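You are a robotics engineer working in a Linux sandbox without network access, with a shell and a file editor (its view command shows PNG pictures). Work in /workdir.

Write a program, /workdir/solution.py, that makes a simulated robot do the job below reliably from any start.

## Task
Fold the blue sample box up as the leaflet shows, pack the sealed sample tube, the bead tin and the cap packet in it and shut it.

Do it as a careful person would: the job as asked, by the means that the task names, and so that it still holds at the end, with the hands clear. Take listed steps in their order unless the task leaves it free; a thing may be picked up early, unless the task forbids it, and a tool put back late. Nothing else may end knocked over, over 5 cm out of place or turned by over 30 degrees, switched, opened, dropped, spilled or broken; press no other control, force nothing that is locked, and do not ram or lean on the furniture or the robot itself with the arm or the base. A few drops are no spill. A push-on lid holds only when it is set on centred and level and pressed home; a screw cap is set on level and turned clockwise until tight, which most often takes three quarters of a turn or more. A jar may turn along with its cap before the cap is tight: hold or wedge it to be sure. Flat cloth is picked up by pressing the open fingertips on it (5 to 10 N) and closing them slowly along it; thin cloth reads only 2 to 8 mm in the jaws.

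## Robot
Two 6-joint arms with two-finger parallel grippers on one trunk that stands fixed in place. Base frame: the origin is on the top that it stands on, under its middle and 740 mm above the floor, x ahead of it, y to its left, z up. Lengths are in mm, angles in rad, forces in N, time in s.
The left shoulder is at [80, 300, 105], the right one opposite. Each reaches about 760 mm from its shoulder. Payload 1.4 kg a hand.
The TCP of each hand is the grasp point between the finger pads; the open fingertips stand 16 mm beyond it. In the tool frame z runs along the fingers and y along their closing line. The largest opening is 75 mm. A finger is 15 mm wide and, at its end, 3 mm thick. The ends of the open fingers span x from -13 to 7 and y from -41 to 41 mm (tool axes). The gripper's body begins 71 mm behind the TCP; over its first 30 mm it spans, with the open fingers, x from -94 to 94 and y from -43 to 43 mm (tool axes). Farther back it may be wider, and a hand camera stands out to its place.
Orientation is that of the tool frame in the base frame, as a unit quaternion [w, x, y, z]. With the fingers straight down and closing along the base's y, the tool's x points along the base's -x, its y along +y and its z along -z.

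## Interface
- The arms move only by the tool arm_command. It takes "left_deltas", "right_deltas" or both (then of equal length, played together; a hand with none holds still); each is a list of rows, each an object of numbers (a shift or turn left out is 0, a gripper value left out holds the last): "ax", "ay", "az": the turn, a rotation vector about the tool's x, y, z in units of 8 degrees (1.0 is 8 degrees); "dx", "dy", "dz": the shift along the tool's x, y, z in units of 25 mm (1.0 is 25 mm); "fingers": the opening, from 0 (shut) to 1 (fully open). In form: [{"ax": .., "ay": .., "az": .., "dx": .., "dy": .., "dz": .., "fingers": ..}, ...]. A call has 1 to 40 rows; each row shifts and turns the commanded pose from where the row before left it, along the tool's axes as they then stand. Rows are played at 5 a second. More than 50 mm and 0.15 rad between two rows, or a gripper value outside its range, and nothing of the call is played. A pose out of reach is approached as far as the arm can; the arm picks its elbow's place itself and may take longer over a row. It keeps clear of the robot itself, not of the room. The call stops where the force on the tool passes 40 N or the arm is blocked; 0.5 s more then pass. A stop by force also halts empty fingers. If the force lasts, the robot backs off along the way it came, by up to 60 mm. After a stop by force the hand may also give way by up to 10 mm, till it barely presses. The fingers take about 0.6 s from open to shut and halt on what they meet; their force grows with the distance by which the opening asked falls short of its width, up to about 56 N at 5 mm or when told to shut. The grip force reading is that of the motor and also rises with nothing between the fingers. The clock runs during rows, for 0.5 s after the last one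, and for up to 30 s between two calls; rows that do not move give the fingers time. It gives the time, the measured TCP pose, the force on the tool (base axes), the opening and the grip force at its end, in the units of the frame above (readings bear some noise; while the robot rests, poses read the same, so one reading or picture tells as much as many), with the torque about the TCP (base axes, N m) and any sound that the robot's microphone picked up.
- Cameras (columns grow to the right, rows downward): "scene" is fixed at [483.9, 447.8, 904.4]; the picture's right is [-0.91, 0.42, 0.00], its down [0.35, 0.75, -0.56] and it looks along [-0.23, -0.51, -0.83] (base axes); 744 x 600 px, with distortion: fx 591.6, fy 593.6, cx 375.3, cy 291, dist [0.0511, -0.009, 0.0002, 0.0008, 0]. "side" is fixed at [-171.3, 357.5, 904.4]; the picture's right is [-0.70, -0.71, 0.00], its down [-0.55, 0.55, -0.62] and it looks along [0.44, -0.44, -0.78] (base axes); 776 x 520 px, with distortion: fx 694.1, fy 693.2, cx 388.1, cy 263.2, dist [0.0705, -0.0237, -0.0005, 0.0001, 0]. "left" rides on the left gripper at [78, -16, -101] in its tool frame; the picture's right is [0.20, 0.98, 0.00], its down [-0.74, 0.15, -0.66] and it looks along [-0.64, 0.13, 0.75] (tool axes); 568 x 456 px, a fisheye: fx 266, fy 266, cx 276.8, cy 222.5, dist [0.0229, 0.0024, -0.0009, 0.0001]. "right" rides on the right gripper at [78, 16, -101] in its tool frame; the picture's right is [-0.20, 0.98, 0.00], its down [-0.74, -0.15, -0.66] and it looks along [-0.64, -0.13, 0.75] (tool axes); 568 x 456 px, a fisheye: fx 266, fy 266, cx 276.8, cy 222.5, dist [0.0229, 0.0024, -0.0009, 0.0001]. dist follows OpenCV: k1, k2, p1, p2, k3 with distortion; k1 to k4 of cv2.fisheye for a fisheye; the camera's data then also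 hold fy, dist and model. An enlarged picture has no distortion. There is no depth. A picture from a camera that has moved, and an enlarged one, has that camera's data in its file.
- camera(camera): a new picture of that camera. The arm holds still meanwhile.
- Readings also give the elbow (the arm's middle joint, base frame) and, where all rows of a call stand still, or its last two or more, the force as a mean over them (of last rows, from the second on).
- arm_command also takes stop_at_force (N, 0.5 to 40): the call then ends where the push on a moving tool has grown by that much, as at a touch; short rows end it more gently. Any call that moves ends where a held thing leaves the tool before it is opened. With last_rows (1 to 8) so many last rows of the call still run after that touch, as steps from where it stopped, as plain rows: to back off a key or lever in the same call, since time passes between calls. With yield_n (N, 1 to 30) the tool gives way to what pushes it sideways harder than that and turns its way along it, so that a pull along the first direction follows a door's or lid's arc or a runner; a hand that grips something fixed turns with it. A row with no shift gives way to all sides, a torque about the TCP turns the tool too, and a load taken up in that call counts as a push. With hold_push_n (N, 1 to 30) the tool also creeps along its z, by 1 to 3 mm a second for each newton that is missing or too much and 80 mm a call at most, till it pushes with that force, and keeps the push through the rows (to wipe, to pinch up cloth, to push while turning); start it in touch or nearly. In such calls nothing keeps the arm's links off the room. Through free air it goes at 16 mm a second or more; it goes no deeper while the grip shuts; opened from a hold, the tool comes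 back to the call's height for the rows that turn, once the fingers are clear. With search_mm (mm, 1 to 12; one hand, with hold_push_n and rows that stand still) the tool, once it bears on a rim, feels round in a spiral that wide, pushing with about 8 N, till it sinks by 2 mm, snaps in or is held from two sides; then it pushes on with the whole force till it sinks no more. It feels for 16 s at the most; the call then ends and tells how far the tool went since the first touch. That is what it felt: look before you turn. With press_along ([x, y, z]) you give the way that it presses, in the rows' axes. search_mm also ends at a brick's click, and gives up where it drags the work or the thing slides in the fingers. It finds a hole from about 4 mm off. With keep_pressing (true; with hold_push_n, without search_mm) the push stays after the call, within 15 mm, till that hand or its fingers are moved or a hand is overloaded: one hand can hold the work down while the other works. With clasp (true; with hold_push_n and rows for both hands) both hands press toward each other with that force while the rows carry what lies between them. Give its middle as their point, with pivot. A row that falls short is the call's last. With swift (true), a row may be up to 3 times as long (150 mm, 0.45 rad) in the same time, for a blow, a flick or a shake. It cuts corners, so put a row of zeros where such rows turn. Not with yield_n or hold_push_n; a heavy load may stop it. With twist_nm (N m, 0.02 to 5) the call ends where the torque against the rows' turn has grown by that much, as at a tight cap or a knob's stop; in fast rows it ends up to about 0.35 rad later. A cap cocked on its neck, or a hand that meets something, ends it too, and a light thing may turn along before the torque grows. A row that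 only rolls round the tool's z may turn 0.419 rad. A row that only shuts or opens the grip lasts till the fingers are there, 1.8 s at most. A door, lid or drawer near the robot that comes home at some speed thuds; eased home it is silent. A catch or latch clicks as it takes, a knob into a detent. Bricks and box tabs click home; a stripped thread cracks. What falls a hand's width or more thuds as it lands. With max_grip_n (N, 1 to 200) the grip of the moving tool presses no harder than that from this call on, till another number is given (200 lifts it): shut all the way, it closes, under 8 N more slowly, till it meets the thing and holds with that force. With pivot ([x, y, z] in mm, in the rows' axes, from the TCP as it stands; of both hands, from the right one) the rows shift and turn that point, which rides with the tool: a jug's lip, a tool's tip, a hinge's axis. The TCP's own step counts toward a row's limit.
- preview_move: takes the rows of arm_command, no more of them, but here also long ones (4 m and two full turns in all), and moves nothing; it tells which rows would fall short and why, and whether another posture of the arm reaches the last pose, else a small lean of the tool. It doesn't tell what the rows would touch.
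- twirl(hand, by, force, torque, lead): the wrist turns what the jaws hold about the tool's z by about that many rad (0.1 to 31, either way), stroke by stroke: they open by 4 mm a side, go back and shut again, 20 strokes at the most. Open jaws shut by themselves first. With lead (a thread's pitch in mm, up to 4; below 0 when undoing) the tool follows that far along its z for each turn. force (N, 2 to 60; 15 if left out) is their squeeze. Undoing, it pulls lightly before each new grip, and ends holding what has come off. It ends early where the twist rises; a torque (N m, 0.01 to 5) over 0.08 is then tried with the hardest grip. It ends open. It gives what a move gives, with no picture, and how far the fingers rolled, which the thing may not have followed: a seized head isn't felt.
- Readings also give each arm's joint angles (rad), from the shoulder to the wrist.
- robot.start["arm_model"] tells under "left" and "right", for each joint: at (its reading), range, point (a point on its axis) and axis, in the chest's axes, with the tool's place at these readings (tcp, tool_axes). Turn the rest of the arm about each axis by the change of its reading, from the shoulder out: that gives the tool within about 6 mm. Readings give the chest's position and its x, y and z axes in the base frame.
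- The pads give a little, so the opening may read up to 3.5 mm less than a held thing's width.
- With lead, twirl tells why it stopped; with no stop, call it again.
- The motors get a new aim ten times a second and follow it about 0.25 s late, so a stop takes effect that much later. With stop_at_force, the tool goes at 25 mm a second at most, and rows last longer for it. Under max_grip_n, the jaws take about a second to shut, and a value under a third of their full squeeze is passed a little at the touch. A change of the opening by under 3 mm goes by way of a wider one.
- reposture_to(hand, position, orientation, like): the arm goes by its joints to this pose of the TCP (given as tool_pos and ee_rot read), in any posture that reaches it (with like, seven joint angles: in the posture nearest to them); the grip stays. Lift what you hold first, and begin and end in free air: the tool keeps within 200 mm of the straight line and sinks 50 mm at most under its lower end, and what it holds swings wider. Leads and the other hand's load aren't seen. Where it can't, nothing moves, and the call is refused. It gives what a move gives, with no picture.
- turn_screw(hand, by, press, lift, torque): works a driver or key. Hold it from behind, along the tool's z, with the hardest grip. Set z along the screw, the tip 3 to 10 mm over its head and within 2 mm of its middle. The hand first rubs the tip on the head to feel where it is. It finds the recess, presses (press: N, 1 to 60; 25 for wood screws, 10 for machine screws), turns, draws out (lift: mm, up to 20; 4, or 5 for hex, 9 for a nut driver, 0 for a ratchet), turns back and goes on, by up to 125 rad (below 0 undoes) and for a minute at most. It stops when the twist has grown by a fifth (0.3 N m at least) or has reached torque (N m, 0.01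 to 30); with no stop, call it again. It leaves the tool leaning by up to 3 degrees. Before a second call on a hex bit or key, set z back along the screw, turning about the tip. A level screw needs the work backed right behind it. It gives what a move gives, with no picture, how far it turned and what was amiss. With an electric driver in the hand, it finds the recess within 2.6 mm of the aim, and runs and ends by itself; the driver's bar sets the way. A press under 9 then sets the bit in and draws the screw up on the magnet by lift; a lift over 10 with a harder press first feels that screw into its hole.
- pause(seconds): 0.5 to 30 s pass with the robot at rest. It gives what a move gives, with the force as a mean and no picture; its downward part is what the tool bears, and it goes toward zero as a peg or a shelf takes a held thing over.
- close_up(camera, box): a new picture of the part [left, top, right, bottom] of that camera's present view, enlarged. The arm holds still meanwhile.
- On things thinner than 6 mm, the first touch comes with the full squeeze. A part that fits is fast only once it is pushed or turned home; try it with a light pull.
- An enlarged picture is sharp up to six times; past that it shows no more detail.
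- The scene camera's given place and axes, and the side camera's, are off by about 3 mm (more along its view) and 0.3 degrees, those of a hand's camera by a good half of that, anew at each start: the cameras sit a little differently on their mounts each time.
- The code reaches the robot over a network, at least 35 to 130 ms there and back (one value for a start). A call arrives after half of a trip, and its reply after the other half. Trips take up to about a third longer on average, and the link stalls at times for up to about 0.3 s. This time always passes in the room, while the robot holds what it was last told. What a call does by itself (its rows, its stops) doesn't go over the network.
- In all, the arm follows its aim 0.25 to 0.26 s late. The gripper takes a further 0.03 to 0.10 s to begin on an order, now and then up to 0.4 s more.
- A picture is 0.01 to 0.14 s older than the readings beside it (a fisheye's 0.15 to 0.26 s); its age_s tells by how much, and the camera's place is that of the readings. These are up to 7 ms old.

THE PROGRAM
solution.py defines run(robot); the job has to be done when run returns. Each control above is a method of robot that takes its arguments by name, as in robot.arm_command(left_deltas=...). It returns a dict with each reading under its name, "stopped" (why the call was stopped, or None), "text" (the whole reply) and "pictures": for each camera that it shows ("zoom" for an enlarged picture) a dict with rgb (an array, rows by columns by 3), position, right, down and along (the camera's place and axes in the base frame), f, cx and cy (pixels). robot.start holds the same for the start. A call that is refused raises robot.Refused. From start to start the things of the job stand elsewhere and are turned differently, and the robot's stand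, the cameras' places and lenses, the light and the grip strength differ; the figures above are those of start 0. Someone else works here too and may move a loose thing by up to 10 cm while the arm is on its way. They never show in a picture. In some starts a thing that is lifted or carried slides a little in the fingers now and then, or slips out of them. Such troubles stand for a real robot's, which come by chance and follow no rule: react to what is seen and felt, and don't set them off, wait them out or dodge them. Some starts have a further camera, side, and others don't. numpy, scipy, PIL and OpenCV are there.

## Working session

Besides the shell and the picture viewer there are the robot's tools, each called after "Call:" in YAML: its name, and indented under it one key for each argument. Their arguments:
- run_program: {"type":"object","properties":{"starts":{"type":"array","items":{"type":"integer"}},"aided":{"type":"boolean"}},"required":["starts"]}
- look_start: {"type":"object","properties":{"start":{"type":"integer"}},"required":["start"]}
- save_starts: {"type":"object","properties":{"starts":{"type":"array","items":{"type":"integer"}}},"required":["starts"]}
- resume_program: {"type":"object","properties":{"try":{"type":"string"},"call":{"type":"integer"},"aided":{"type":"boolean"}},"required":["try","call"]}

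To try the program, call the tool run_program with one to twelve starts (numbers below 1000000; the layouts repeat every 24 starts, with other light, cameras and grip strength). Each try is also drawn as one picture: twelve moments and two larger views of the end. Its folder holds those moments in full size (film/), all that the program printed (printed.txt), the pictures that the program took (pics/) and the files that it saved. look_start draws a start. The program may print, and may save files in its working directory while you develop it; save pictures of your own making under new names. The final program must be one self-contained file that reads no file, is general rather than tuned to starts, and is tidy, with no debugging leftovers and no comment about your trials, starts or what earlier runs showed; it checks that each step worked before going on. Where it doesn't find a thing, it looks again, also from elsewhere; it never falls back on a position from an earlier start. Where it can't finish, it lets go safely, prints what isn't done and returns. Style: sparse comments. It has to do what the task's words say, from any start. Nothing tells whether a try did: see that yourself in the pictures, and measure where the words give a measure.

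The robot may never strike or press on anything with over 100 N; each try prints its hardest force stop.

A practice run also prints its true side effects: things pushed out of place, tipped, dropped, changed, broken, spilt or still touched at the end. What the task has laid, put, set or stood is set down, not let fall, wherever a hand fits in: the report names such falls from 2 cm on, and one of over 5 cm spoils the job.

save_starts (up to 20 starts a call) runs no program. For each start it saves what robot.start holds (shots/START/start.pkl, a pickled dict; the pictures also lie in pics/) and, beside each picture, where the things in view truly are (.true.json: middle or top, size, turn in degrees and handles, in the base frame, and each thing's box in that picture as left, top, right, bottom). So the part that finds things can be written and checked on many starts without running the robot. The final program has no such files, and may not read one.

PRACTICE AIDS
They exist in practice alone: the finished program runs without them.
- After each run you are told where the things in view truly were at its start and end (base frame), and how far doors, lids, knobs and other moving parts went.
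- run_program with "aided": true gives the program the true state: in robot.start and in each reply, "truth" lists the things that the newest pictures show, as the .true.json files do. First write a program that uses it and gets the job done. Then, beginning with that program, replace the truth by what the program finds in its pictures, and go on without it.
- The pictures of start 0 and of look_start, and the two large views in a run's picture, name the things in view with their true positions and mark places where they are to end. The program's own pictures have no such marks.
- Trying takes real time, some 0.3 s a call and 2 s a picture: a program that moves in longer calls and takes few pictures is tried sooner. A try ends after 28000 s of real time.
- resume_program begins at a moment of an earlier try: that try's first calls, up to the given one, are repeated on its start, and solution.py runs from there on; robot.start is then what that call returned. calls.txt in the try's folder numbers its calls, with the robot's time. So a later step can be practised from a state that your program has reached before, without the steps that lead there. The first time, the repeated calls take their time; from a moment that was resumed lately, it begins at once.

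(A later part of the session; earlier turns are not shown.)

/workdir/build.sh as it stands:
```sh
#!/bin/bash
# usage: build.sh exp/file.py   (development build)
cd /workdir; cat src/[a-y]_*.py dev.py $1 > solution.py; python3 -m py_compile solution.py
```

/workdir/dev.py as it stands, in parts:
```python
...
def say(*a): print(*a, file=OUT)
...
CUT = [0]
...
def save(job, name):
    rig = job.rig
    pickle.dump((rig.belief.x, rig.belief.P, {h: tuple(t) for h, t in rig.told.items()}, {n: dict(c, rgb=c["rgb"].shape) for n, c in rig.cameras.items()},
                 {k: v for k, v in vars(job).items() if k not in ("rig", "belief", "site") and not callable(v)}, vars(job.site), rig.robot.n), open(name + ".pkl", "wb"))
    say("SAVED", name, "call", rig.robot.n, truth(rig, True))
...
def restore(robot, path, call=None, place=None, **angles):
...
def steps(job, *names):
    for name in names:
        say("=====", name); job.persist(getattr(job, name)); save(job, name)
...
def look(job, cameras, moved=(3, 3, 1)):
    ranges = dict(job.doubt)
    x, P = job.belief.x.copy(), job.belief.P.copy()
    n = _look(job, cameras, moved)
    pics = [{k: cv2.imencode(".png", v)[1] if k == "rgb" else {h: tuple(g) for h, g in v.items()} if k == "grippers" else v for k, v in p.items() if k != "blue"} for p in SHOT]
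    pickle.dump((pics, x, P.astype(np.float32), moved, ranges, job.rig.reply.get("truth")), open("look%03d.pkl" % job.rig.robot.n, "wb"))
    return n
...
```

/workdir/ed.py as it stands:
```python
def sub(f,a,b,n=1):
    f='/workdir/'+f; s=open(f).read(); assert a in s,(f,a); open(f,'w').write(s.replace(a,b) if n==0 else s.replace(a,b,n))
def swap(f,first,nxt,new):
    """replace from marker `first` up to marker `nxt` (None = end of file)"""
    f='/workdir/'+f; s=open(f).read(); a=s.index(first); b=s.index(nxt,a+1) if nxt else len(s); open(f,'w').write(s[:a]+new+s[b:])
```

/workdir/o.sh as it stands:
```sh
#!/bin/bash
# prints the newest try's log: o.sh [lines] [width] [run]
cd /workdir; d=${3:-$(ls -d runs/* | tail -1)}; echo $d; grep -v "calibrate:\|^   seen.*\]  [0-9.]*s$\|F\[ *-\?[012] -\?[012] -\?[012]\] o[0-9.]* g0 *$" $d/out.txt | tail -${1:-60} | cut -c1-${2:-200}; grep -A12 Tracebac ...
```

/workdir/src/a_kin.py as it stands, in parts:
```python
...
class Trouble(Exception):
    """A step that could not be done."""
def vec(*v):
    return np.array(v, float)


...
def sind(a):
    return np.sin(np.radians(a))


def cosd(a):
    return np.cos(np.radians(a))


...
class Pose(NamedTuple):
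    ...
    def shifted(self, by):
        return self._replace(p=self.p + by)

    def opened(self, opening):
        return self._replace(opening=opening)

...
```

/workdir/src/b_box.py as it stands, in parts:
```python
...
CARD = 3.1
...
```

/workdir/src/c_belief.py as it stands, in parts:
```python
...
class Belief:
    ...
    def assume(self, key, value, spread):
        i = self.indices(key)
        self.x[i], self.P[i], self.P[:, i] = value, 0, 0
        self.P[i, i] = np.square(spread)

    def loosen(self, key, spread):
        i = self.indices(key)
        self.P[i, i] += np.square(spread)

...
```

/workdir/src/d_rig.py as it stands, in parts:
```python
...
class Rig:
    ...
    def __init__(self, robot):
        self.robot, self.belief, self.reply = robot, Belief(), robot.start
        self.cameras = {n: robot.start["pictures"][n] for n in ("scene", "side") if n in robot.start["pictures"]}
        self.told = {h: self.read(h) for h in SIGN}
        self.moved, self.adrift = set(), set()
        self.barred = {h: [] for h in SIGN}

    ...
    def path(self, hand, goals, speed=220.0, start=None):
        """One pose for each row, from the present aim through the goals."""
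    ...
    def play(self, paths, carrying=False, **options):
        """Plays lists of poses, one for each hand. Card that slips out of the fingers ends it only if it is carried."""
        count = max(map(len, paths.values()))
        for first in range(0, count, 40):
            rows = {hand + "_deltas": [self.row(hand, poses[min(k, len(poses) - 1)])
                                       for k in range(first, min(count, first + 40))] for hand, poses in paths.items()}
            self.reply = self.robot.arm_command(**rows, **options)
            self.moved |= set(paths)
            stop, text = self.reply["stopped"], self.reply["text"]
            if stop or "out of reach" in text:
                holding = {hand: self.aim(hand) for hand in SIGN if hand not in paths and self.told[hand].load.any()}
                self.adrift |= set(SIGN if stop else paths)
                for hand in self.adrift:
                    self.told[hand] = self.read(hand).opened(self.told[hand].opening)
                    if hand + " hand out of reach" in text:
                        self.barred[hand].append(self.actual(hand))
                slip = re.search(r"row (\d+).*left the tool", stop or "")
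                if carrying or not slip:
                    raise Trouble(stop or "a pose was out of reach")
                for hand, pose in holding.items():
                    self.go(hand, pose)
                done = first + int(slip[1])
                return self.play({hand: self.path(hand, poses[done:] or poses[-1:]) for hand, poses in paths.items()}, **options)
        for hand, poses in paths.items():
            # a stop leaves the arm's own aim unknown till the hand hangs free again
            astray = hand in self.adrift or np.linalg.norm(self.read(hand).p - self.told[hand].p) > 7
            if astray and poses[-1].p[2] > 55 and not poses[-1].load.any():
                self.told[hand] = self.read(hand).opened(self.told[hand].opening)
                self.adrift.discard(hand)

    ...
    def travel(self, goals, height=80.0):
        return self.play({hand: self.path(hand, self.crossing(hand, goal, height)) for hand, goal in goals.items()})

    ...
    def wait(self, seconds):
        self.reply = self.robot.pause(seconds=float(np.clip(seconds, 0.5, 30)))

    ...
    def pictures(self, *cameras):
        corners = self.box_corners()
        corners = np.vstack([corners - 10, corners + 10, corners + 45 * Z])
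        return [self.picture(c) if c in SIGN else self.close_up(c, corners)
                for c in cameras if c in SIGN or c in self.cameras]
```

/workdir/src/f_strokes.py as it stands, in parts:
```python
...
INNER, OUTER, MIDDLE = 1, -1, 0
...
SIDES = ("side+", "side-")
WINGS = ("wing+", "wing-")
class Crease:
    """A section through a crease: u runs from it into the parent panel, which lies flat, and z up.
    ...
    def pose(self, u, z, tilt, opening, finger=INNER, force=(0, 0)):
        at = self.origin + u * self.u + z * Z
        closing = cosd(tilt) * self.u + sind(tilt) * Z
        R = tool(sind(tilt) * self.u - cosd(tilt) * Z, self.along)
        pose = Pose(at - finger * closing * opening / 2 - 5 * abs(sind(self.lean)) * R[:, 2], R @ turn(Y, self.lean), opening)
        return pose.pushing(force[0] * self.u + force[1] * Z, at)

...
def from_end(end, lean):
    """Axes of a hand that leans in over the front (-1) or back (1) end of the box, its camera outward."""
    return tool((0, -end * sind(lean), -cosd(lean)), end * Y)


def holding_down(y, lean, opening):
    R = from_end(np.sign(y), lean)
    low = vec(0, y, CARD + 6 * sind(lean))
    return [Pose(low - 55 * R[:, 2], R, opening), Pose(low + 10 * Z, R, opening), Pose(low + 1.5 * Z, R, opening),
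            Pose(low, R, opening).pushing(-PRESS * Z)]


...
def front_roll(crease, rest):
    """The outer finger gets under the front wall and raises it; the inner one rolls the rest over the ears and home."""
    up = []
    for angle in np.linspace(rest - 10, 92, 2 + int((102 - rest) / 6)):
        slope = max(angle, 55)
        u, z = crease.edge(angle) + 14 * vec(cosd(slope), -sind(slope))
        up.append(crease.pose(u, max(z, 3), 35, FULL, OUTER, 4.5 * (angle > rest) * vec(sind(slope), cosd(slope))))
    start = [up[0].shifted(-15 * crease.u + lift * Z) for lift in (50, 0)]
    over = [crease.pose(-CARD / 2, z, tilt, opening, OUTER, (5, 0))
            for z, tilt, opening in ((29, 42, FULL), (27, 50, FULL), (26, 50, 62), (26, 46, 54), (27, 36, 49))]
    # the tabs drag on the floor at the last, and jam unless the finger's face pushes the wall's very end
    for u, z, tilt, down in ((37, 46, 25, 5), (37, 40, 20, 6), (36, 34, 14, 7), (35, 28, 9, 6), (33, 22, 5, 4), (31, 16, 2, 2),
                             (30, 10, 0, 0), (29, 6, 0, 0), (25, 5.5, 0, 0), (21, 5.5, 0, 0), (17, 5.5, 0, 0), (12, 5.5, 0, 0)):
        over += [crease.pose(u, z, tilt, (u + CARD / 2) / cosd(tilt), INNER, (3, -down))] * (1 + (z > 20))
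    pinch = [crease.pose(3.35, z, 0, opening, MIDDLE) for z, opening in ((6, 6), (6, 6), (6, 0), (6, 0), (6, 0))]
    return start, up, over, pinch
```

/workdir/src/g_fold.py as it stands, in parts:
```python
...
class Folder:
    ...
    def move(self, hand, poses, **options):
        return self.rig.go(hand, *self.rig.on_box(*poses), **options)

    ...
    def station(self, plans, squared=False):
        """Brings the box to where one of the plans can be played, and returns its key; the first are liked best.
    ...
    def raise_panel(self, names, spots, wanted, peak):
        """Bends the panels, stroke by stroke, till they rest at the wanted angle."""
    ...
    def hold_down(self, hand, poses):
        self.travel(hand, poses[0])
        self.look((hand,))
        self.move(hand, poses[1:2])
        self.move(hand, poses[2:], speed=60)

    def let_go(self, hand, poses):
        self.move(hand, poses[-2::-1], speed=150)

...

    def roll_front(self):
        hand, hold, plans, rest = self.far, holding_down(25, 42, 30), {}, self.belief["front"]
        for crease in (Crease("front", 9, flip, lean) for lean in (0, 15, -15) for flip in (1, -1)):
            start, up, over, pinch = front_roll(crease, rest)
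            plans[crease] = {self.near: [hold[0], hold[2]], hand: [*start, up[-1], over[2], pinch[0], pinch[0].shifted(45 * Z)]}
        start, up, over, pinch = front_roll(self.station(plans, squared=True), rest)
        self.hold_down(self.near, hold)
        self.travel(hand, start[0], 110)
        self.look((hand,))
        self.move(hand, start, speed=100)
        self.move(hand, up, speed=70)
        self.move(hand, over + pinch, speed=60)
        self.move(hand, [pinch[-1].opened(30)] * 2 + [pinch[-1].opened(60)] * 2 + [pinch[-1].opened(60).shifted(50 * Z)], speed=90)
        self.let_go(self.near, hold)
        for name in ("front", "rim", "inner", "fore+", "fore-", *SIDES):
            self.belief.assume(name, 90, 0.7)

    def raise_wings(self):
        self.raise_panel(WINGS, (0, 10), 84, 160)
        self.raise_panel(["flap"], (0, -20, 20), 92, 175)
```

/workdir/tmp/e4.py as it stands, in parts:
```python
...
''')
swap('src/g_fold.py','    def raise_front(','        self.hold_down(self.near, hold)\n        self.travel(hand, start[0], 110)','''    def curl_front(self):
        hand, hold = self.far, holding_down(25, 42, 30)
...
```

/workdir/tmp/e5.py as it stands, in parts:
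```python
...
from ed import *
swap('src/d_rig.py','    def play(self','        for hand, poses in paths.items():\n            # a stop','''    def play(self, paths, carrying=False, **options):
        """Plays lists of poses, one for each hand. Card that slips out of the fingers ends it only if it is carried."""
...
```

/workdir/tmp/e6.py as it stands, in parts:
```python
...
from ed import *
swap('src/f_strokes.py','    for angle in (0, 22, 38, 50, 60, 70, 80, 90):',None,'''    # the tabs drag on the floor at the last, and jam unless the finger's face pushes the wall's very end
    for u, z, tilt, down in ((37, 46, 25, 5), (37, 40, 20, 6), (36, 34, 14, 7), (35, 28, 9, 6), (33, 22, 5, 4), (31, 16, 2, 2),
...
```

```bash
cd /workdir; ./o.sh 16 250
```

```text
runs/051_start13
343.1 #196 run:1401 |l [ 9.8 -90.8 27. ] d[ 0.8 -0.1 1.5] r[-0. 0.3 0. ] F[-1 0 1] o74.9 g0 box 294 -152 166 z1 t0  
347.1 #197 run:1402 |l [ 10.5 -39.2 56.9] d[1.5 0.3 2.1] r[ 0.2 0.2 -0.4] F[ 0 -6 1] o74.9 g1 rim=74 front=88 fore+=108 fore-=110 side-=80  
348.6 #198 run:1404 |l [ 10.4 -43.8 59.4] d[1.4 3.7 2.8] r[ 0.6 0.3 -0.4] F[-2 -5 3] o74.9 g1 rim=71 front=92 fore+=112 fore-=114 side-=82 side+=82  
350.2 #199 run:1404 |l [ 11.1 -48. 47.4] d[2.1 3.5 4.9] r[ 1.3 0.2 -0.3] F[ 3 -5 1] o49.0 g1 box 295 -152 166 z1 t0 fore-=112  
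352.1 #200 run:1404 |l [ 11.3 -50.8 33.9] d[ 2.3 1. -0.3] r[ 0.2 -0.1 -0.2] F[ 1 -4 9] o41.0 g1 rim=89 inner=10 front=90 fore+=110 fore-=109 side-=92 side+=92  
353.5 #201 run:1404 |l [ 11.9 -49.8 32.4] d[2.9 2.7 6. ] r[ 1.3 -0.4 -0.2] F[ 1 -7 18] o38.9 g11 rim=78 inner=30  
354.9 #202 run:1404 |l [ 11.7 -52.7 19.3] d[2.7 1.7 2.6] r[ 0.4 -0.2 0. ] F[ 2 -3 2] o32.4 g2 inner=42 rim=98 fore+=90 fore-=90 side+=90 side-=90  
356.8 #203 run:1404 |l [ 11.6 -57. 13.5] d[2.6 2.3 6.7] r[ 0.8 0.2 -0.1] F[ 2 -3 10] o23.4 g6 inner=58  
358.9 #204 run:1404 |l [ 10.2 -66. 13.6] d[ 1.2 -0.4 6.3] r[0.4 0.4 0. ] F[-1 2 10] o8.6 g25 inner=110 rim=70 side-=88 side+=88  
360.1 #205 run:1404 |l [ 10.5 -65.8 13.3] d[ 1.5 -0.2 6. ] r[ 0.5 0.5 -0.1] F[1 0 7] o8.3 g59  
362.5 #206 run:1405 |l [ 10.2 -66.1 56.9] d[ 1.2 -0.5 -0.4] r[ 0. -0. -0.3] F[ 2 -1 -1] o60.5 g0 inner=108  
363.9 #207 let_go:1211 |r [-0.9 25.1 16.3] d[-0.9 0.1 -0.8] r[-0. -0.4 -0.1] F[-1 0 1] o30.2 g0 box 295 -152 166 z2 t0  
   seen ['left', 'right', 'scene'] [474 298] [ 298.6 -153.2  165.8]  !rim 90(70) !inner 90(108) 0.2s
SAVED roll_front call 211 box 295 -152 166 z2 t0 rim=70 inner=108 front=90 fore+=90 hind-=78 hind+=80 fore-=90 side+=88 side-=88 
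19:17:00
```

```bash
cd /workdir; cat > exp/r4.py <<'EOF'
def run(robot):
    job = restore(robot, "051_start13/roll_front")
    rig, hand = job.rig, "left"
    say({k: v for k, v in rig.reply.items() if k not in ("truth", "pictures", "text")}.keys())
    c = Crease("front", 9, -1, -15)
    P = lambda z, o, f=0: c.pose(3.35, z, 0, o, MIDDLE, (0, -f))
    job.move(hand, [P(14, 40), P(12, 20)], speed=100)
    job.move(hand, [P(12, 0)] * 6, max_grip_n=7)
    job.move(hand, [P(9, 0), P(7, 0), P(7, 0)], speed=20)
    job.move(hand, [P(7, 0)] * 6, max_grip_n=20)
    say(rig.reply["text"][-600:])
    job.move(hand, [P(7, 0)] * 6, max_grip_n=7)
    job.move(hand, [P(7, 40)] * 3 + [P(60, 40)], max_grip_n=200)
    job.look(("left", "right"))
    save(job, "roll_front")
EOF
./build.sh exp/r4.py; ls runs/051_start13/pics
```

```text
238_left.json
238_left.png
254_left.json
254_left.png
255_right.json
255_right.png
256_zoom.json
256_zoom.png
```

Call:
resume_program:
  try: "051_start13"
  call: 211
  aided: true

```text
start 13: the program ran to its end; ended at 378 s after 9 calls; force stops 0; side effects: none; picture: runs/052_start13/film.png
truly, at the start (base frame, mm): blue sample box middle [197.0, -170.0, 2.0], turned 104.0 degrees; sealed sample tube middle [194.0, 58.0, 21.0], turned -166.0 degrees; blue sample box inside top [195.0, -171.0, 3.0], turned 104.0 degrees; bead tin middle [213.0, 160.0, 18.0], turned -166.0 degrees; cap packet middle [131.0, 140.0, 18.0], turned -162.0 degrees; blue sample box left front ear middle [312.0, -248.0, 2.0], turned to -0.0 degrees (shut 90.0, open 0.0); blue sample box inner wall middle [333.0, -137.0, 2.0], turned to 0.0 degrees (shut 90.0, open 0.0); blue sample box left side middle [222.0, -270.0, 2.0], turned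 to 0.0 degrees (shut 90.0, open 0.0); blue sample box wall top middle [309.0, -142.0, 2.0], turned to -0.0 degrees (shut 90.0, open 0.0); blue sample box front wall middle [285.0, -148.0, 2.0], turned to -0.0 degrees (shut 90.0, open 0.0); blue sample box left back ear middle [134.0, -292.0, 2.0], turned to 0.0 degrees (shut 90.0, open 0.0); blue sample box right front ear middle [262.0, -48.0, 2.0], turned to -0.0 degrees (shut 90.0, open 0.0); sample board middle [182.0, 106.0, 7.0], turned -166.0 degrees; blue sample box back wall middle [109.0, -192.0, 2.0], turned to -0.0 degrees (shut 90.0, open 0.0); blue sample box right side middle [172.0, -70.0, 2.0], turned to 0.0 degrees (shut 90.0, open 0.0); green wiping cloth middle [242.0, -618.0, 19.0], its own corners [[267.0, -687.0, 1.0], [330.0, -607.0, 19.0], [292.0, -580.0, 19.0], [179.0, -700.0, 1.0]], 28% lying open
truly, at the end (base frame, mm): blue sample box middle [295.0, -154.0, 2.0], turned 166.0 degrees; sealed sample tube middle [194.0, 58.0, 21.0], turned -166.0 degrees; blue sample box inside top [294.0, -155.0, 3.0], turned 166.0 degrees; bead tin middle [213.0, 160.0, 18.0], turned -166.0 degrees; cap packet middle [131.0, 140.0, 18.0], turned -162.0 degrees; blue sample box wall top middle [311.0, -90.0, 45.0], turned to 82.4 degrees (shut 90.0, open 0.0); blue sample box inner wall middle [310.0, -93.0, 24.0], turned to 96.6 degrees (shut 90.0, open 0.0); blue sample box front wall middle [312.0, -87.0, 23.0], turned to 89.4 degrees (shut 90.0, open 0.0); blue sample box back wall middle [272.0, -242.0, 2.0], turned to -0.1 degrees (shut 90.0, open 0.0); blue sample box right front ear middle [258.0, -76.0, 24.0], turned to 89.5 degrees (shut 90.0, open 0.0); blue sample box left back ear middle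 [333.0, -237.0, 24.0], turned to 78.2 degrees (shut 90.0, open 0.0); blue sample box right back ear middle [221.0, -207.0, 24.0], turned to 80.2 degrees (shut 90.0, open 0.0); blue sample box left front ear middle [364.0, -103.0, 24.0], turned to 89.5 degrees (shut 90.0, open 0.0); blue sample box right side middle [215.0, -133.0, 23.0], turned to 88.6 degrees (shut 90.0, open 0.0); blue sample box left side middle [374.0, -174.0, 23.0], turned to 88.6 degrees (shut 90.0, open 0.0); blue sample box lid middle [251.0, -325.0, 2.0], turned to 0.1 degrees (shut 90.0, open 0.0)
truly, parts that move: blue sample box left front ear turns from 90 (shut) to 0 (open) degrees: -0 at the start, -0 to 113.9 on the way, 89.5 at the end; blue sample box inner wall turns from 90 (shut) to 0 (open) degrees: 0 at the start, 0 to 110 on the way, 96.6 at the end; blue sample box left side turns from 90 (shut) to 0 (open) degrees: 0 at the start, 0 to 91.9 on the way, 88.6 at the end; blue sample box wall top turns from 90 (shut) to 0 (open) degrees: -0 at the start, -0 to 97.9 on the way, 82.4 at the end; blue sample box front wall turns from 90 (shut) to 0 (open) degrees: -0 at the start, -0 to 92.4 on the way, 89.4 at the end; blue sample box left back ear turns from 90 (shut) to 0 (open) degrees: 0 at the start, 0 to 78.3 on the way, 78.2 at the end; blue sample box right front ear turns from 90 (shut) to 0 (open) degrees: -0 at the start, -0 to 112.5 on the way, 89.5 at the end; blue sample box back wall turns from 90 (shut) to 0 (open) degrees: -0 at the start, -0.7 to 0.3 on the way, -0.1 at the end
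```

```bash
cd /workdir; cat runs/052_start13/out.txt | cut -c1-400
```

```text
dict_keys(['stopped', 'clock', 'left_tool_pos', 'left_ee_rot', 'left_force', 'left_mean force', 'left_ft_torque', 'left_opening', 'left_finger_force', 'left_joint angles', 'left_elbow', 'right_tool_pos', 'right_ee_rot', 'right_force', 'right_mean force', 'right_ft_torque', 'right_opening', 'right_finger_force', 'right_joint angles', 'right_elbow', 'chest position', 'chest axes'])
368.1 #213 run:1403 |l [ 10.3 -65. 15.7] d[1.3 0.6 2.5] r[ 0.3 -0.2 -0.3] F[-1 0 1] o20.5 g0  
370.7 #214 run:1404 |l [ 11. -65.2 14.7] d[2. 0.4 1.4] r[ 0.3 0. -0.3] F[-1 2 2] o8.6 g23 box 294 -154 166 z2 t1 rim=72  
371.9 #215 run:1405 |l [ 10.8 -65.3 13.8] d[1.8 0.3 5.5] r[ 0.5 0.3 -0.2] F[ 2 -1 5] o9.0 g23  
373.7 #216 run:1406 |l [ 10.7 -65.4 13.7] d[1.7 0.3 5.4] r[ 0.5 0.3 -0.2] F[ 1 -1 6] o9.0 g23  
int angles: [0.995, 0.677, 0.0, 1.274, 1.002, 1.695, 0.756]
left_elbow: [160.9, 145.0, 311.0]
right_tool_pos: [278.1, -223.8, 63.7]
right_ee_rot: [0.288, -0.557, 0.743, 0.234]
right_force: [0.2, -0.3, 0.2]
right_mean force: [0.27, -0.22, -0.32]
right_ft_torque: [-0.01, 0.01, 0.02]
right_opening: 30.2
right_finger_force: 0.0
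right_joint angles: [-0.023, -0.298, 0.0, 2.393, 0.84, 0.834, -1.227]
right_elbow: [2.1, -299.0, 357.1]
left joints allow a turn about the tool's z of: [1.396, -1.222]
chest position: [-0.1, -0.0, 105.1]
chest axes: [[1.0, 0.0, 0.0001], [0.0, 1.0, 0.0], [-0.0001, 0.0, 1.0]]
375.5 #217 run:1408 |l [ 10.7 -65.4 13.6] d[1.7 0.3 5.3] r[ 0.5 0.3 -0.2] F[ 1 -1 6] o9.0 g23  
377.3 #218 run:1409 |l [ 11.7 -65. 61.9] d[2.7 0.6 0.6] r[ 0. -0. -0.4] F[ 1 -1 0] o40.0 g0 box 295 -154 166 z2 t0 rim=82 inner=97  ['heard: click, click']
   seen ['left', 'right'] [375 227] [ 298.1 -155.2  165.5]  !rim 90(82) !inner 90(97) 0.3s
SAVED roll_front call 220 box 295 -154 166 z2 t0 rim=82 inner=97 front=89 fore+=90 hind-=78 hind+=80 fore-=90 side+=89 side-=89 
```

```bash
cd /workdir; cat > tmp/e7.py <<'EOF'
import sys; sys.path.insert(0,'/workdir')
from ed import *
swap('src/f_strokes.py','    pinch = [crease.pose(3.35',None,'''    return start, up, over, crease.pose(3.35, 8, 0, 0, MIDDLE)


def along_lid(*angles, last):
    """A point on the back wall, the lid or the flap, in the back crease's section; and the way that its panel faces in."""
    slopes = np.cumsum(angles)
    lengths = vec(*(43, 128)[:len(angles) - 1], last)
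    return vec(-lengths @ cosd(slopes), CARD / 2 + lengths @ sind(slopes)), vec(sind(slopes[-1]), cosd(slopes[-1]))


def back_lift(crease, back, lid, flap):
    """The fingers pinch the flap and swing the lid up by it, and the back wall with it."""
    def held(angle):
        bend = min(flap, 125 - angle - lid)
        return crease.pose(*along_lid(angle, lid, bend, last=12)[0], 90 - angle - lid - bend, 0, MIDDLE)

    up, down = [held(a) for a in np.linspace(back, 94, 16)], [held(a) for a in (85, 76, 67, 58)]
    start = [up[0].shifted(-45 * up[0].R[:, 2]).opened(26), up[0].opened(26)]
    return start, [up[0]] * 3 + up, down + [down[-1].opened(36)] * 2 + [down[-1].shifted(-45 * down[-1].R[:, 2]).opened(36)]
''')
sub('src/f_strokes.py','''def holding_down(y, lean, opening):
    R = from_end(np.sign(y), lean)''','''def holding_down(y, lean, opening):
    R = from_end(np.sign(y), lean)''')
swap('src/g_fold.py','    def roll_front(',None,'''    def roll_front(self):
        hand, hold, plans, rest = self.far, holding_down(25, 42, 30), {}, self.belief["front"]
        for crease in (Crease("front", 9, flip, lean) for lean in (0, 15, -15) for flip in (1, -1)):
            start, up, over, pinch = front_roll(crease, rest)
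            plans[crease] = {self.near: [hold[0], hold[2]], hand: [*start, up[-1], over[2], pinch, pinch.shifted(50 * Z)]}
        start, up, over, pinch = front_roll(self.station(plans, squared=True), rest)
        self.hold_down(self.near, hold)
        self.travel(hand, start[0], 110)
        self.look((hand,))
        self.move(hand, start, speed=100)
        self.move(hand, up, speed=70)
        self.rig.heard = ""
        self.move(hand, over, speed=60)
        # the tabs drop into their slots as the pinch eases
        for opening in (9.2, 8.4, 10, 9.2):
            if "click" not in self.rig.heard:
                self.move(hand, [pinch.opened(5)] * 2 + [pinch] * 3 + [pinch.opened(opening)] * 5)
        self.move(hand, [pinch.opened(30)] * 2 + [pinch.opened(60)] * 2 + [pinch.opened(60).shifted(55 * Z)], speed=90)
        self.let_go(self.near, hold)
        for name in ("front", "rim", "inner", "fore+", "fore-", *SIDES):
            self.belief.assume(name, 90, 0.7)

    def raise_wings(self):
        self.raise_panel(WINGS, (0, 10), 83, 155)

    def raise_flap(self):
        self.raise_panel(["flap"], (0, -20, 20), 54, 104)

    def raise_back(self):
        hand, hold = self.near, holding_down(-15, 30, 30)
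        for _ in range(3):
            angles = [self.belief[name] for name in ("back", "lid", "flap")]
            if angles[0] > 42:
                return
            plans = {}
            for crease in (Crease("back", 0, flip, lean) for lean in (0, 20, -20) for flip in (1, -1)):
                start, up, away = back_lift(crease, *angles)
                plans[crease] = {self.far: [hold[0], hold[2]], hand: [start[0], *up[3::5], away[-1]]}
            start, up, away = back_lift(self.station(plans, squared=True), *angles)
            self.hold_down(self.far, hold)
            self.travel(hand, start[0], 90)
            self.look((hand,))
            self.doubt = {"back": (0, 70), "flap": (30, 70)}
            self.belief.loosen("lid", 3)
            self.move(hand, start, speed=100)
            self.move(hand, up, speed=110)
            self.rig.wait(3)
            self.move(hand, away, speed=150)
            self.let_go(self.far, hold)
            self.look((self.far, "scene", "side"))
        raise Trouble("the back wall does not stay up")
''')
sub('src/d_rig.py','''            stop, text = self.reply["stopped"], self.reply["text"]
''','''            stop, text = self.reply["stopped"], self.reply["text"]
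            self.heard += "".join(re.findall("heard: .*", text))
''')
sub('src/d_rig.py','self.moved, self.adrift = set(), set()','self.moved, self.adrift, self.heard = set(), set(), ""')
EOF
python3 tmp/e7.py; cat > exp/r4.py <<'EOF'
TRIES = 6
def run(robot):
    job = restore(robot, "052_start13/roll_front", rim=82, inner=97)
    steps(job, "raise_wings", "raise_flap")
    CUT[0] = 0
    steps(job, "raise_back")
    job.rig.pictures("scene", "left", "right")
EOF
./build.sh exp/r4.py
```

```text
(no output)
```

Call:
resume_program:
  try: "052_start13"
  call: 220
  aided: true

```text
start 13: the program crashed; ended at 594 s after 121 calls; force stops 0; side effects: none; picture: runs/053_start13/film.png
truly, at the start (base frame, mm): blue sample box middle [197.0, -170.0, 2.0], turned 104.0 degrees; sealed sample tube middle [194.0, 58.0, 21.0], turned -166.0 degrees; blue sample box inside top [195.0, -171.0, 3.0], turned 104.0 degrees; bead tin middle [213.0, 160.0, 18.0], turned -166.0 degrees; cap packet middle [131.0, 140.0, 18.0], turned -162.0 degrees; blue sample box left front ear middle [312.0, -248.0, 2.0], turned to -0.0 degrees (shut 90.0, open 0.0); blue sample box inner wall middle [333.0, -137.0, 2.0], turned to 0.0 degrees (shut 90.0, open 0.0); blue sample box left side middle [222.0, -270.0, 2.0], turned to 0.0 degrees (shut 90.0, open 0.0); blue sample box wall top middle [309.0, -142.0, 2.0], turned to -0.0 degrees (shut 90.0, open 0.0); blue sample box front wall middle [285.0, -148.0, 2.0], turned to -0.0 degrees (shut 90.0, open 0.0); blue sample box left back ear middle [134.0, -292.0, 2.0], turned to 0.0 degrees (shut 90.0, open 0.0); blue sample box right front ear middle [262.0, -48.0, 2.0], turned to -0.0 degrees (shut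 90.0, open 0.0); sample board middle [182.0, 106.0, 7.0], turned -166.0 degrees; blue sample box back wall middle [109.0, -192.0, 2.0], turned to -0.0 degrees (shut 90.0, open 0.0); blue sample box right side middle [172.0, -70.0, 2.0], turned to 0.0 degrees (shut 90.0, open 0.0); green wiping cloth middle [242.0, -618.0, 19.0], its own corners [[267.0, -687.0, 1.0], [330.0, -607.0, 19.0], [292.0, -580.0, 19.0], [179.0, -700.0, 1.0]], 28% lying open
truly, at the end (base frame, mm): blue sample box middle [298.0, -151.0, 2.0], turned -165.0 degrees; sealed sample tube middle [194.0, 58.0, 21.0], turned -166.0 degrees; blue sample box inside top [298.0, -153.0, 3.0], turned -165.0 degrees; bead tin middle [213.0, 160.0, 18.0], turned -166.0 degrees; cap packet middle [131.0, 140.0, 18.0], turned -162.0 degrees; blue sample box left side middle [377.0, -130.0, 23.0], turned to 90.8 degrees (shut 90.0, open 0.0); blue sample box left back ear middle [372.0, -205.0, 23.0], turned to 77.5 degrees (shut 90.0, open 0.0); blue sample box left front ear middle [334.0, -74.0, 23.0], turned to 89.6 degrees (shut 90.0, open 0.0); blue sample box wall top middle [281.0, -87.0, 45.0], turned to 82.8 degrees (shut 90.0, open 0.0); blue sample box back wall middle [321.0, -239.0, 2.0], turned to -0.1 degrees (shut 90.0, open 0.0); blue sample box inner wall middle [282.0, -91.0, 24.0], turned to 96.2 degrees (shut 90.0, open 0.0); blue sample box front wall middle [280.0, -84.0, 23.0], turned to 89.4 degrees (shut 90.0, open 0.0); blue sample box right back ear middle [260.0, -234.0, 23.0], turned to 79.5 degrees (shut 90.0, open 0.0); blue sample box left lid wing middle [419.0, -304.0, 18.0], turned to 87.4 degrees (shut 90.0, open 0.0); blue sample box right side middle [219.0, -172.0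, 23.0], turned to 89.4 degrees (shut 90.0, open 0.0); blue sample box right front ear middle [228.0, -101.0, 23.0], turned to 89.5 degrees (shut 90.0, open 0.0)
truly, parts that move: blue sample box left front ear turns from 90 (shut) to 0 (open) degrees: -0 at the start, -0 to 89.6 on the way, 89.6 at the end; blue sample box inner wall turns from 90 (shut) to 0 (open) degrees: 0 at the start, 0 to 108.4 on the way, 96.2 at the end; blue sample box left side turns from 90 (shut) to 0 (open) degrees: 0 at the start, 0 to 90.8 on the way, 90.8 at the end; blue sample box wall top turns from 90 (shut) to 0 (open) degrees: -0 at the start, -0 to 82.8 on the way, 82.8 at the end; blue sample box front wall turns from 90 (shut) to 0 (open) degrees: -0 at the start, -0 to 89.9 on the way, 89.4 at the end; blue sample box left back ear turns from 90 (shut) to 0 (open) degrees: 0 at the start, 0 to 78.2 on the way, 77.5 at the end; blue sample box right front ear turns from 90 (shut) to 0 (open) degrees: -0 at the start, -0 to 89.6 on the way, 89.5 at the end; blue sample box back wall turns from 90 (shut) to 0 (open) degrees: -0 at the start, -0.7 to 0.1 on the way, -0.1 at the end
Traceback (most recent call last):
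  File "solution.py", line 1451, in run
    steps(job, "raise_back")
    ~~~~~^^^^^^^^^^^^^^^^^^^
  File "solution.py", line 1424, in steps
    say("=====", name); job.persist(getattr(job, name)); save(job, name)
                        ~~~~~~~~~~~^^^^^^^^^^^^^^^^^^^^
  File "solution.py", line 1059, in persist
    return step()
  File "solution.py", line 1323, in raise_back
    self.hold_down(self.far, hold)
    ~~~~~~~~~~~~~~^^^^^^^^^^^^^^^^
  File "solution.py", line 1223, in hold_down
    self.travel(hand, poses[0])
    ~~~~~~~~~~~^^^^^^^^^^^^^^^^
  File "solution.py", line 979, in travel
    return self.rig.travel({hand: self.rig.on_box(pose)[0]}, height)
           ~~~~~~~~~~~~~~~^^^^^^^^^^^^^^^^^^^^^^^^^^^^^^^^^^^^^^^^^^
  File "solution.py", line 707, in travel
    return self.play({hand: self.path(hand, self.crossing(hand, goal, height)) for hand, goal in goals.items()})
           ~~~~~~~~~^^^^^^^^^^^^^^^^^^^^^^^^^^^^^^^^^^^^^^^^^^^^^^^^^^^^^^^^^^^^^^^^^^^^^^^^^^^^^^^^^^^^^^^^^^^^
  File "solution.py", line 1375, in play
    try: _play(rig, {h: p[first:first + k] or p[-1:] for h, p in paths.items()}, **o)
         ~~~~~^^^^^^^^^^^^^^^^^^^^^^^^^^^^^^^^^^^^^^^^^^^^^^^^^^^^^^^^^^^^^^^^^^^^^^^
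  File "solution.py", line 680, in play
    raise Trouble(stop or "a pose was out of reach")
<run_path>.Trouble: a pose was out of reach
```

```bash
cd /workdir; ./o.sh 100 170 | grep -v "seen\|wait"
```

```text
runs/053_start13
===== raise_wings
station ('wing-', 0, 1) 0.0s [ 298.1 -155.2  165.5] margin 0.25 crowd 0
387.7 #226 stroke:1203 |r [-82.1 184.1 -1. ] d[-2.4 -1.9 -2.4] r[-0.4 0.2 0. ] F[ 3 -3 24] o74.5 g0  
394.1 #227 stroke:1208 |r [-45.7 187. -2.6] d[ 19.2 1. -20.3] r[-1. -5.2 -0.5] F[ 1 -2 19] o0.0 g46 box 300 -156 166 z2 t0 wing-=6  
397.0 #228 stroke:1217 |r [-80.5 187. 54.3] d[-0.7 1. -0.7] r[ 0.3 0.3 -0.1] F[ 1 0 -1] o74.5 g0 box 298 -156 165 z2 t0  
   scan wing- -6..44 -> 8 score 44 true 5.7
400.0 #232 stroke:1203 |r [-82.8 182.9 -2.5] d[-3. -3.1 -3.9] r[-0.8 0.5 0.1] F[-2 -3 23] o74.5 g0  
406.2 #233 stroke:1208 |r [-61.3 185.7 7. ] d[ 3.6 -0.3 -9.4] r[ 0. -1. 0.1] F[ 1 0 23] o50.8 g7 box 298 -157 166 z2 t0 wing-=70  
407.6 #234 stroke:1208 |r [-60.8 185.1 6.9] d[ 3.2 -0.9 -9.7] r[-0.1 -0.8 0.3] F[-2 0 21] o49.3 g7 wing-=72  
414.3 #236 stroke:1217 |r [-80.4 185.8 54.8] d[-0.6 -0.2 -0.2] r[-0.2 0.1 -0. ] F[1 0 1] o74.5 g0 box 296 -157 165 z2 t0 wing-=40  
   scan wing- 1..45 -> 39 score 40 true 39.5
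417.5 #240 stroke:1203 |r [-80.7 184.4 -3.5] d[-3.5 -1.6 -4.9] r[-0.7 0.2 -0. ] F[-1 -3 21] o74.5 g0  
419.3 #241 stroke:1208 |r [-69.5 184.7 -3.7] d[ 0.6 -1.3 -5.8] r[-0.6 -0.5 -0. ] F[-2 -3 25] o52.9 g3 wing-=51  
420.9 #242 stroke:1208 |r [-59.6 184.9 -2.8] d[ 9.3 -1.1 -6.8] r[-0.4 -2.3 -0.4] F[ 0 -3 25] o33.5 g7 wing-=87  
427.1 #244 stroke:1217 |r [-78.2 186.1 54.5] d[-1. 0.1 -0.5] r[ 0.2 -0.3 0.2] F[ 0 0 -1] o74.9 g0 box 294 -157 165 z2 t0 wing-=48  
   scan wing- 34..102 -> 48 score 42 true 48.1
430.1 #248 stroke:1203 |r [-79.7 183.2 -3. ] d[-2.6 -2.8 -4.4] r[-0.8 0.3 0. ] F[-2 -1 20] o74.5 g0  
435.1 #249 stroke:1214 |r [-45.1 186.6 -3.4] d[ 4.1 0.6 -10. ] r[-0.3 -1.1 -0.4] F[-1 -4 29] o20.5 g0 wing-=145  
441.3 #251 stroke:1217 |r [-77.2 185.3 54.8] d[-0. -0.7 -0.2] r[0.2 0.2 0.1] F[ 1 1 -1] o74.9 g0 box 291 -157 165 z2 t0 wing-=84  
   scan wing- 43..105 -> 81 score 24 true 83.5
444.4 #255 stroke:1203 |r [-80. 182.7 -3.4] d[-2.9 -3.3 -4.8] r[-0.6 0.4 -0.2] F[ 1 -2 21] o74.9 g0  
447.6 #256 stroke:1214 |r [-47.3 186.5 -3.3] d[ 1.9 0.5 -9.9] r[-0.2 -0.4 -0.2] F[ 0 -2 25] o19.8 g0 box 293 -158 166 z2 t0 wing-=148  
453.8 #258 stroke:1217 |r [-77.3 186. 54.8] d[-0.1 -0. -0.2] r[0.2 0.1 0.2] F[1 0 0] o74.9 g0 box 290 -157 165 z2 t0 wing-=88  
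   scan wing- 76..104 -> 84 score 12 true 87.7
459.8 #263 carry:1157 |r [ 80.6 -12.5 22.6] d[-0.9 -0.5 0.6] r[0.1 0.1 0.1] F[0 0 3] o2.2 g59 box 291 -158 165 z2 t0  
464.4 #264 carry:1161 |r [66.2 1.9 66. ] d[ 0.3 0.4 -1.5] r[ 0. -0. -0.1] F[-1 1 0] o48.2 g0 box 309 -154 180 z2 t0  
station ('wing+', 0, 1) 30.2s [ 311.8 -155.2  179.9] margin 0.14 crowd 0
475.4 #270 stroke:1203 |r [ 87.5 185.9 -3.5] d[ 7.8 -0.1 -4.9] r[ 0.1 -1.7 -0.1] F[ 0 2 23] o74.9 g0  
481.8 #271 stroke:1208 |r [ 54.3 188.1 2.8] d[-10.6 2.1 -14.9] r[ 1.5 2.1 -1.8] F[-2 0 18] o12.6 g0 box 307 -156 179 z2 t0 wing+=12  
484.8 #272 stroke:1217 |r [ 79.4 186.2 54.5] d[-0.4 0.2 -0.5] r[ 0.1 -0.1 -0.3] F[ 0 -1 1] o74.9 g0 box 307 -155 180 z2 t0  
   scan wing+ -6..44 -> 12 score 54 true 11.8
487.6 #276 stroke:1203 |r [ 87.8 186.5 -3.4] d[ 8.4 0.5 -4.8] r[ 0.3 -2.3 -0.1] F[ 1 1 21] o74.9 g0  
492.8 #277 stroke:1208 |r [ 76.2 188.3 9. ] d[ 9.2 2.3 -5.2] r[ 1. -2.9 0.1] F[ 2 0 16] o43.6 g5 box 309 -154 -179 z2 t0 wing+=50  
499.2 #279 stroke:1217 |r [ 78.8 185.1 53.5] d[-0.6 -0.9 -1.5] r[ 0.2 0. -0.5] F[-1 0 0] o74.9 g0 box 320 -149 -176 z2 t0 wing+=23  
   scan wing+ 6..50 -> 26 score 51 true 23.3
502.6 #283 stroke:1203 |r [ 84.8 185. -3.8] d[ 7.6 -1. -5.2] r[-0. -2.1 -0.2] F[ 2 3 21] o74.9 g0  
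506.0 #284 stroke:1208 |r [ 76.3 185.5 2.4] d[ 7.2 -0.5 -5.9] r[-0.1 -1.6 -0.2] F[ 0 0 25] o58.3 g5 wing+=51  
507.2 #285 stroke:1208 |r [ 74.3 185.3 4.2] d[ 7.1 -0.7 -5.7] r[ 0.1 -2.1 -0.3] F[ 0 1 26] o55.4 g6 wing+=60  
508.4 #286 stroke:1208 |r [ 71.6 185.8 6.1] d[ 6.4 -0.2 -4.8] r[ 0.5 -1.7 -0.3] F[ 0 2 28] o52.9 g5 wing+=69  
509.6 #287 stroke:1208 |r [ 68.5 186.1 7.4] d[ 5.4 0.1 -4.3] r[ 0.3 -1.7 -0.5] F[-2 2 28] o48.2 g3 wing+=80  
511.0 #288 stroke:1208 |r [ 59.9 187. 5.6] d[-0.9 1. -6.5] r[ 0.5 -0.4 -0.9] F[-3 0 26] o31.7 g0 wing+=109  
517.2 #290 stroke:1217 |r [ 77.5 185.3 53.8] d[ 0.3 -0.7 -1.2] r[ 0. -0.2 -0.3] F[ 0 1 -1] o74.9 g0 wing+=88  
   scan wing+ 20..86 -> 86 score 16 true 87.6
SAVED raise_wings call 292 box 320 -149 -176 z2 t0 wing+=88 hind+=80 wing-=87 hind-=78 side+=90 side-=89 fore+=90 inner=96 
===== raise_flap
station ('flap', 0, 1) 0.0s [ 323.2 -150.   184.1] margin 0.40 crowd 3
524.4 #296 stroke:1203 |r [ -0.1 244.3 -1.7] d[-0.1 2.4 -3.1] r[ 0.7 -0.6 -0.3] F[-2 -4 25] o74.5 g0  
530.8 #297 stroke:1208 |r [ 1.3 233. 13.3] d[ 1.3 6.5 -3.9] r[ 2.5 -0.5 -0.3] F[-2 1 24] o47.5 g7 flap=67  
537.4 #299 stroke:1217 |r [ -0.2 242.4 54. ] d[-0.2 0.4 -1. ] r[ 0.2 0.1 -0.1] F[-1 1 1] o74.9 g0 box 315 -123 -175 z2 t0 flap=31  
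   scan flap -6..44 -> 26 score 46 true 31.2
541.9 #303 stroke:1203 |r [ -0.7 244.6 -2.4] d[-0.7 2.7 -3.8] r[ 0.9 -0.4 -0.1] F[-2 0 24] o74.9 g0  
545.0 #304 stroke:1208 |r [ 1.7 232. -0.5] d[ 1.7 -1. -5.9] r[-0.1 -0.8 -0.2] F[-3 0 26] o48.2 g4 box 315 -124 -175 z2 t0 flap=66  
551.2 #306 stroke:1217 |r [ 0.5 243.1 54.4] d[ 0.5 1.1 -0.6] r[ 0.2 -0.1 -0.5] F[-1 0 -1] o74.9 g0 box 314 -123 -175 z2 t0 flap=49  
   scan flap 26..80 -> 52 score 50 true 49.1
554.5 #310 stroke:1203 |r [ -2.4 246. -2.9] d[-2.4 4. -4.3] r[ 0.9 -0.2 0.1] F[-3 2 22] o74.9 g0  
557.1 #311 stroke:1214 |r [ -1.3 228. 7.3] d[-1.3 6.7 -4.2] r[ 1.9 -0.2 -0.1] F[-2 4 20] o37.1 g0 box 314 -127 -175 z2 t0 flap=97  
563.6 #313 stroke:1217 |r [ -0.1 242.6 54.1] d[-0.1 0.6 -0.9] r[ 0.1 -0. -0.6] F[2 0 1] o74.5 g0 box 313 -123 -175 z2 t0 flap=55  
   scan flap 44..74 -> 58 score 51 true 55.0
SAVED raise_flap call 315 box 313 -123 -175 z2 t0 flap=55 wing-=87 wing+=88 hind-=78 hind+=80 side-=89 side+=90 
===== raise_back
571.5 #318 carry:1157 |r [-83.5 25.2 22. ] d[-2. 0.2 0. ] r[ 0. 0.1 -0.3] F[-1 0 3] o2.2 g59 box 317 -123 -176 z2 t0  
576.3 #319 carry:1161 |r [-64.4 39. 65.4] d[-1.7 1.3 -2.1] r[ 0.1 -0.1 -0.3] F[1 0 0] o48.2 g0 box 298 -151 -165 z2 t0 side-=91  
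station ('back', array([ 0., 69.,  0.]), array([1., 0., 0.]), -20) 30.3s [ 300.6 -152.7  194.6] margin 0.09 crowd 5
582.1 #322 hold_down:1223 |l [ -69.6 -121.6 80.8] d[0. 0. 0.] r[0. 0. 0.] F[ 0 -7 0] o35.6 g0  ['left hand out of reach, approached as far as the arm can: row 20 (row 20:
NOTE withdraw left a pose was out of reach
583.2 #323 withdraw:1053 |l [ -65.1 -123.2 87.2] d[0. 0. 0.] r[0. 0. 0.] F[ 1 -2 -1] o55.8 g0  ['left hand out of reach, approached as far as the arm can: row 2 (row 2: t
584.2 #324 withdraw:1053 |l [ -63.8 -124.8 107.5] d[0. 0. 0.] r[0. 0. 0.] F[ 0 -2 -1] o74.9 g0  ['the left forearm leant on something, up to 11 N']
NOTE withdraw right a pose was out of reach
station ('back', array([ 0., 69.,  0.]), array([1., 0., 0.]), -20) 0.1s [ 301.3 -152.5  194.7] margin 0.09 crowd 5
586.4 #329 hold_down:1223 |l [ -64.4 -126.9 109.6] d[0. 0. 0.] r[0. 0. 0.] F[ 0 -1 0] o59.8 g0  ['left hand out of reach, approached as far as the arm can: row 2 (row 2: 
NOTE withdraw left a pose was out of reach
587.4 #330 withdraw:1053 |l [ -66.6 -123.7 132.3] d[0. 0. 0.] r[0. 0. 0.] F[ 0 -1 -1] o74.9 g0  ['the left forearm leant on something, up to 14 N']
NOTE withdraw right a pose was out of reach
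station ('back', array([ 0., 69.,  0.]), array([1., 0., 0.]), -20) 0.1s [ 301.2 -152.5  194.7] margin 0.09 crowd 5
590.2 #335 hold_down:1223 |l [ -66.8 -120.4 132.2] d[0. 0. 0.] r[0. 0. 0.] F[ 0 -2 -1] o63.7 g0  ['left hand out of reach, approached as far as the arm can: row 2 (row 2:
NOTE withdraw left a pose was out of reach
591.2 #336 withdraw:1053 |l [ -67.2 -111.6 153.5] d[0. 0. 0.] r[0. 0. 0.] F[ 0 -3 -1] o74.9 g0  ['the left forearm leant on something, up to 8 N']
NOTE withdraw right a pose was out of reach
station ('back', array([ 0., 69.,  0.]), array([1., 0., 0.]), -20) 0.1s [ 301.2 -152.5  194.7] margin 0.09 crowd 5
594.0 #341 hold_down:1223 |l [ -66.5 -104.1 152.3] d[0. 0. 0.] r[0. 0. 0.] F[-1 0 1] o63.7 g0  ['left hand out of reach, approached as far as the arm can: row 2 (row 2: t
  File "solution.py", line 1424, in steps
    say("=====", name); job.persist(getattr(job, name)); save(job, name)
                        ~~~~~~~~~~~^^^^^^^^^^^^^^^^^^^^
  File "solution.py", line 1059, in persist
    return step()
19:37:05
```

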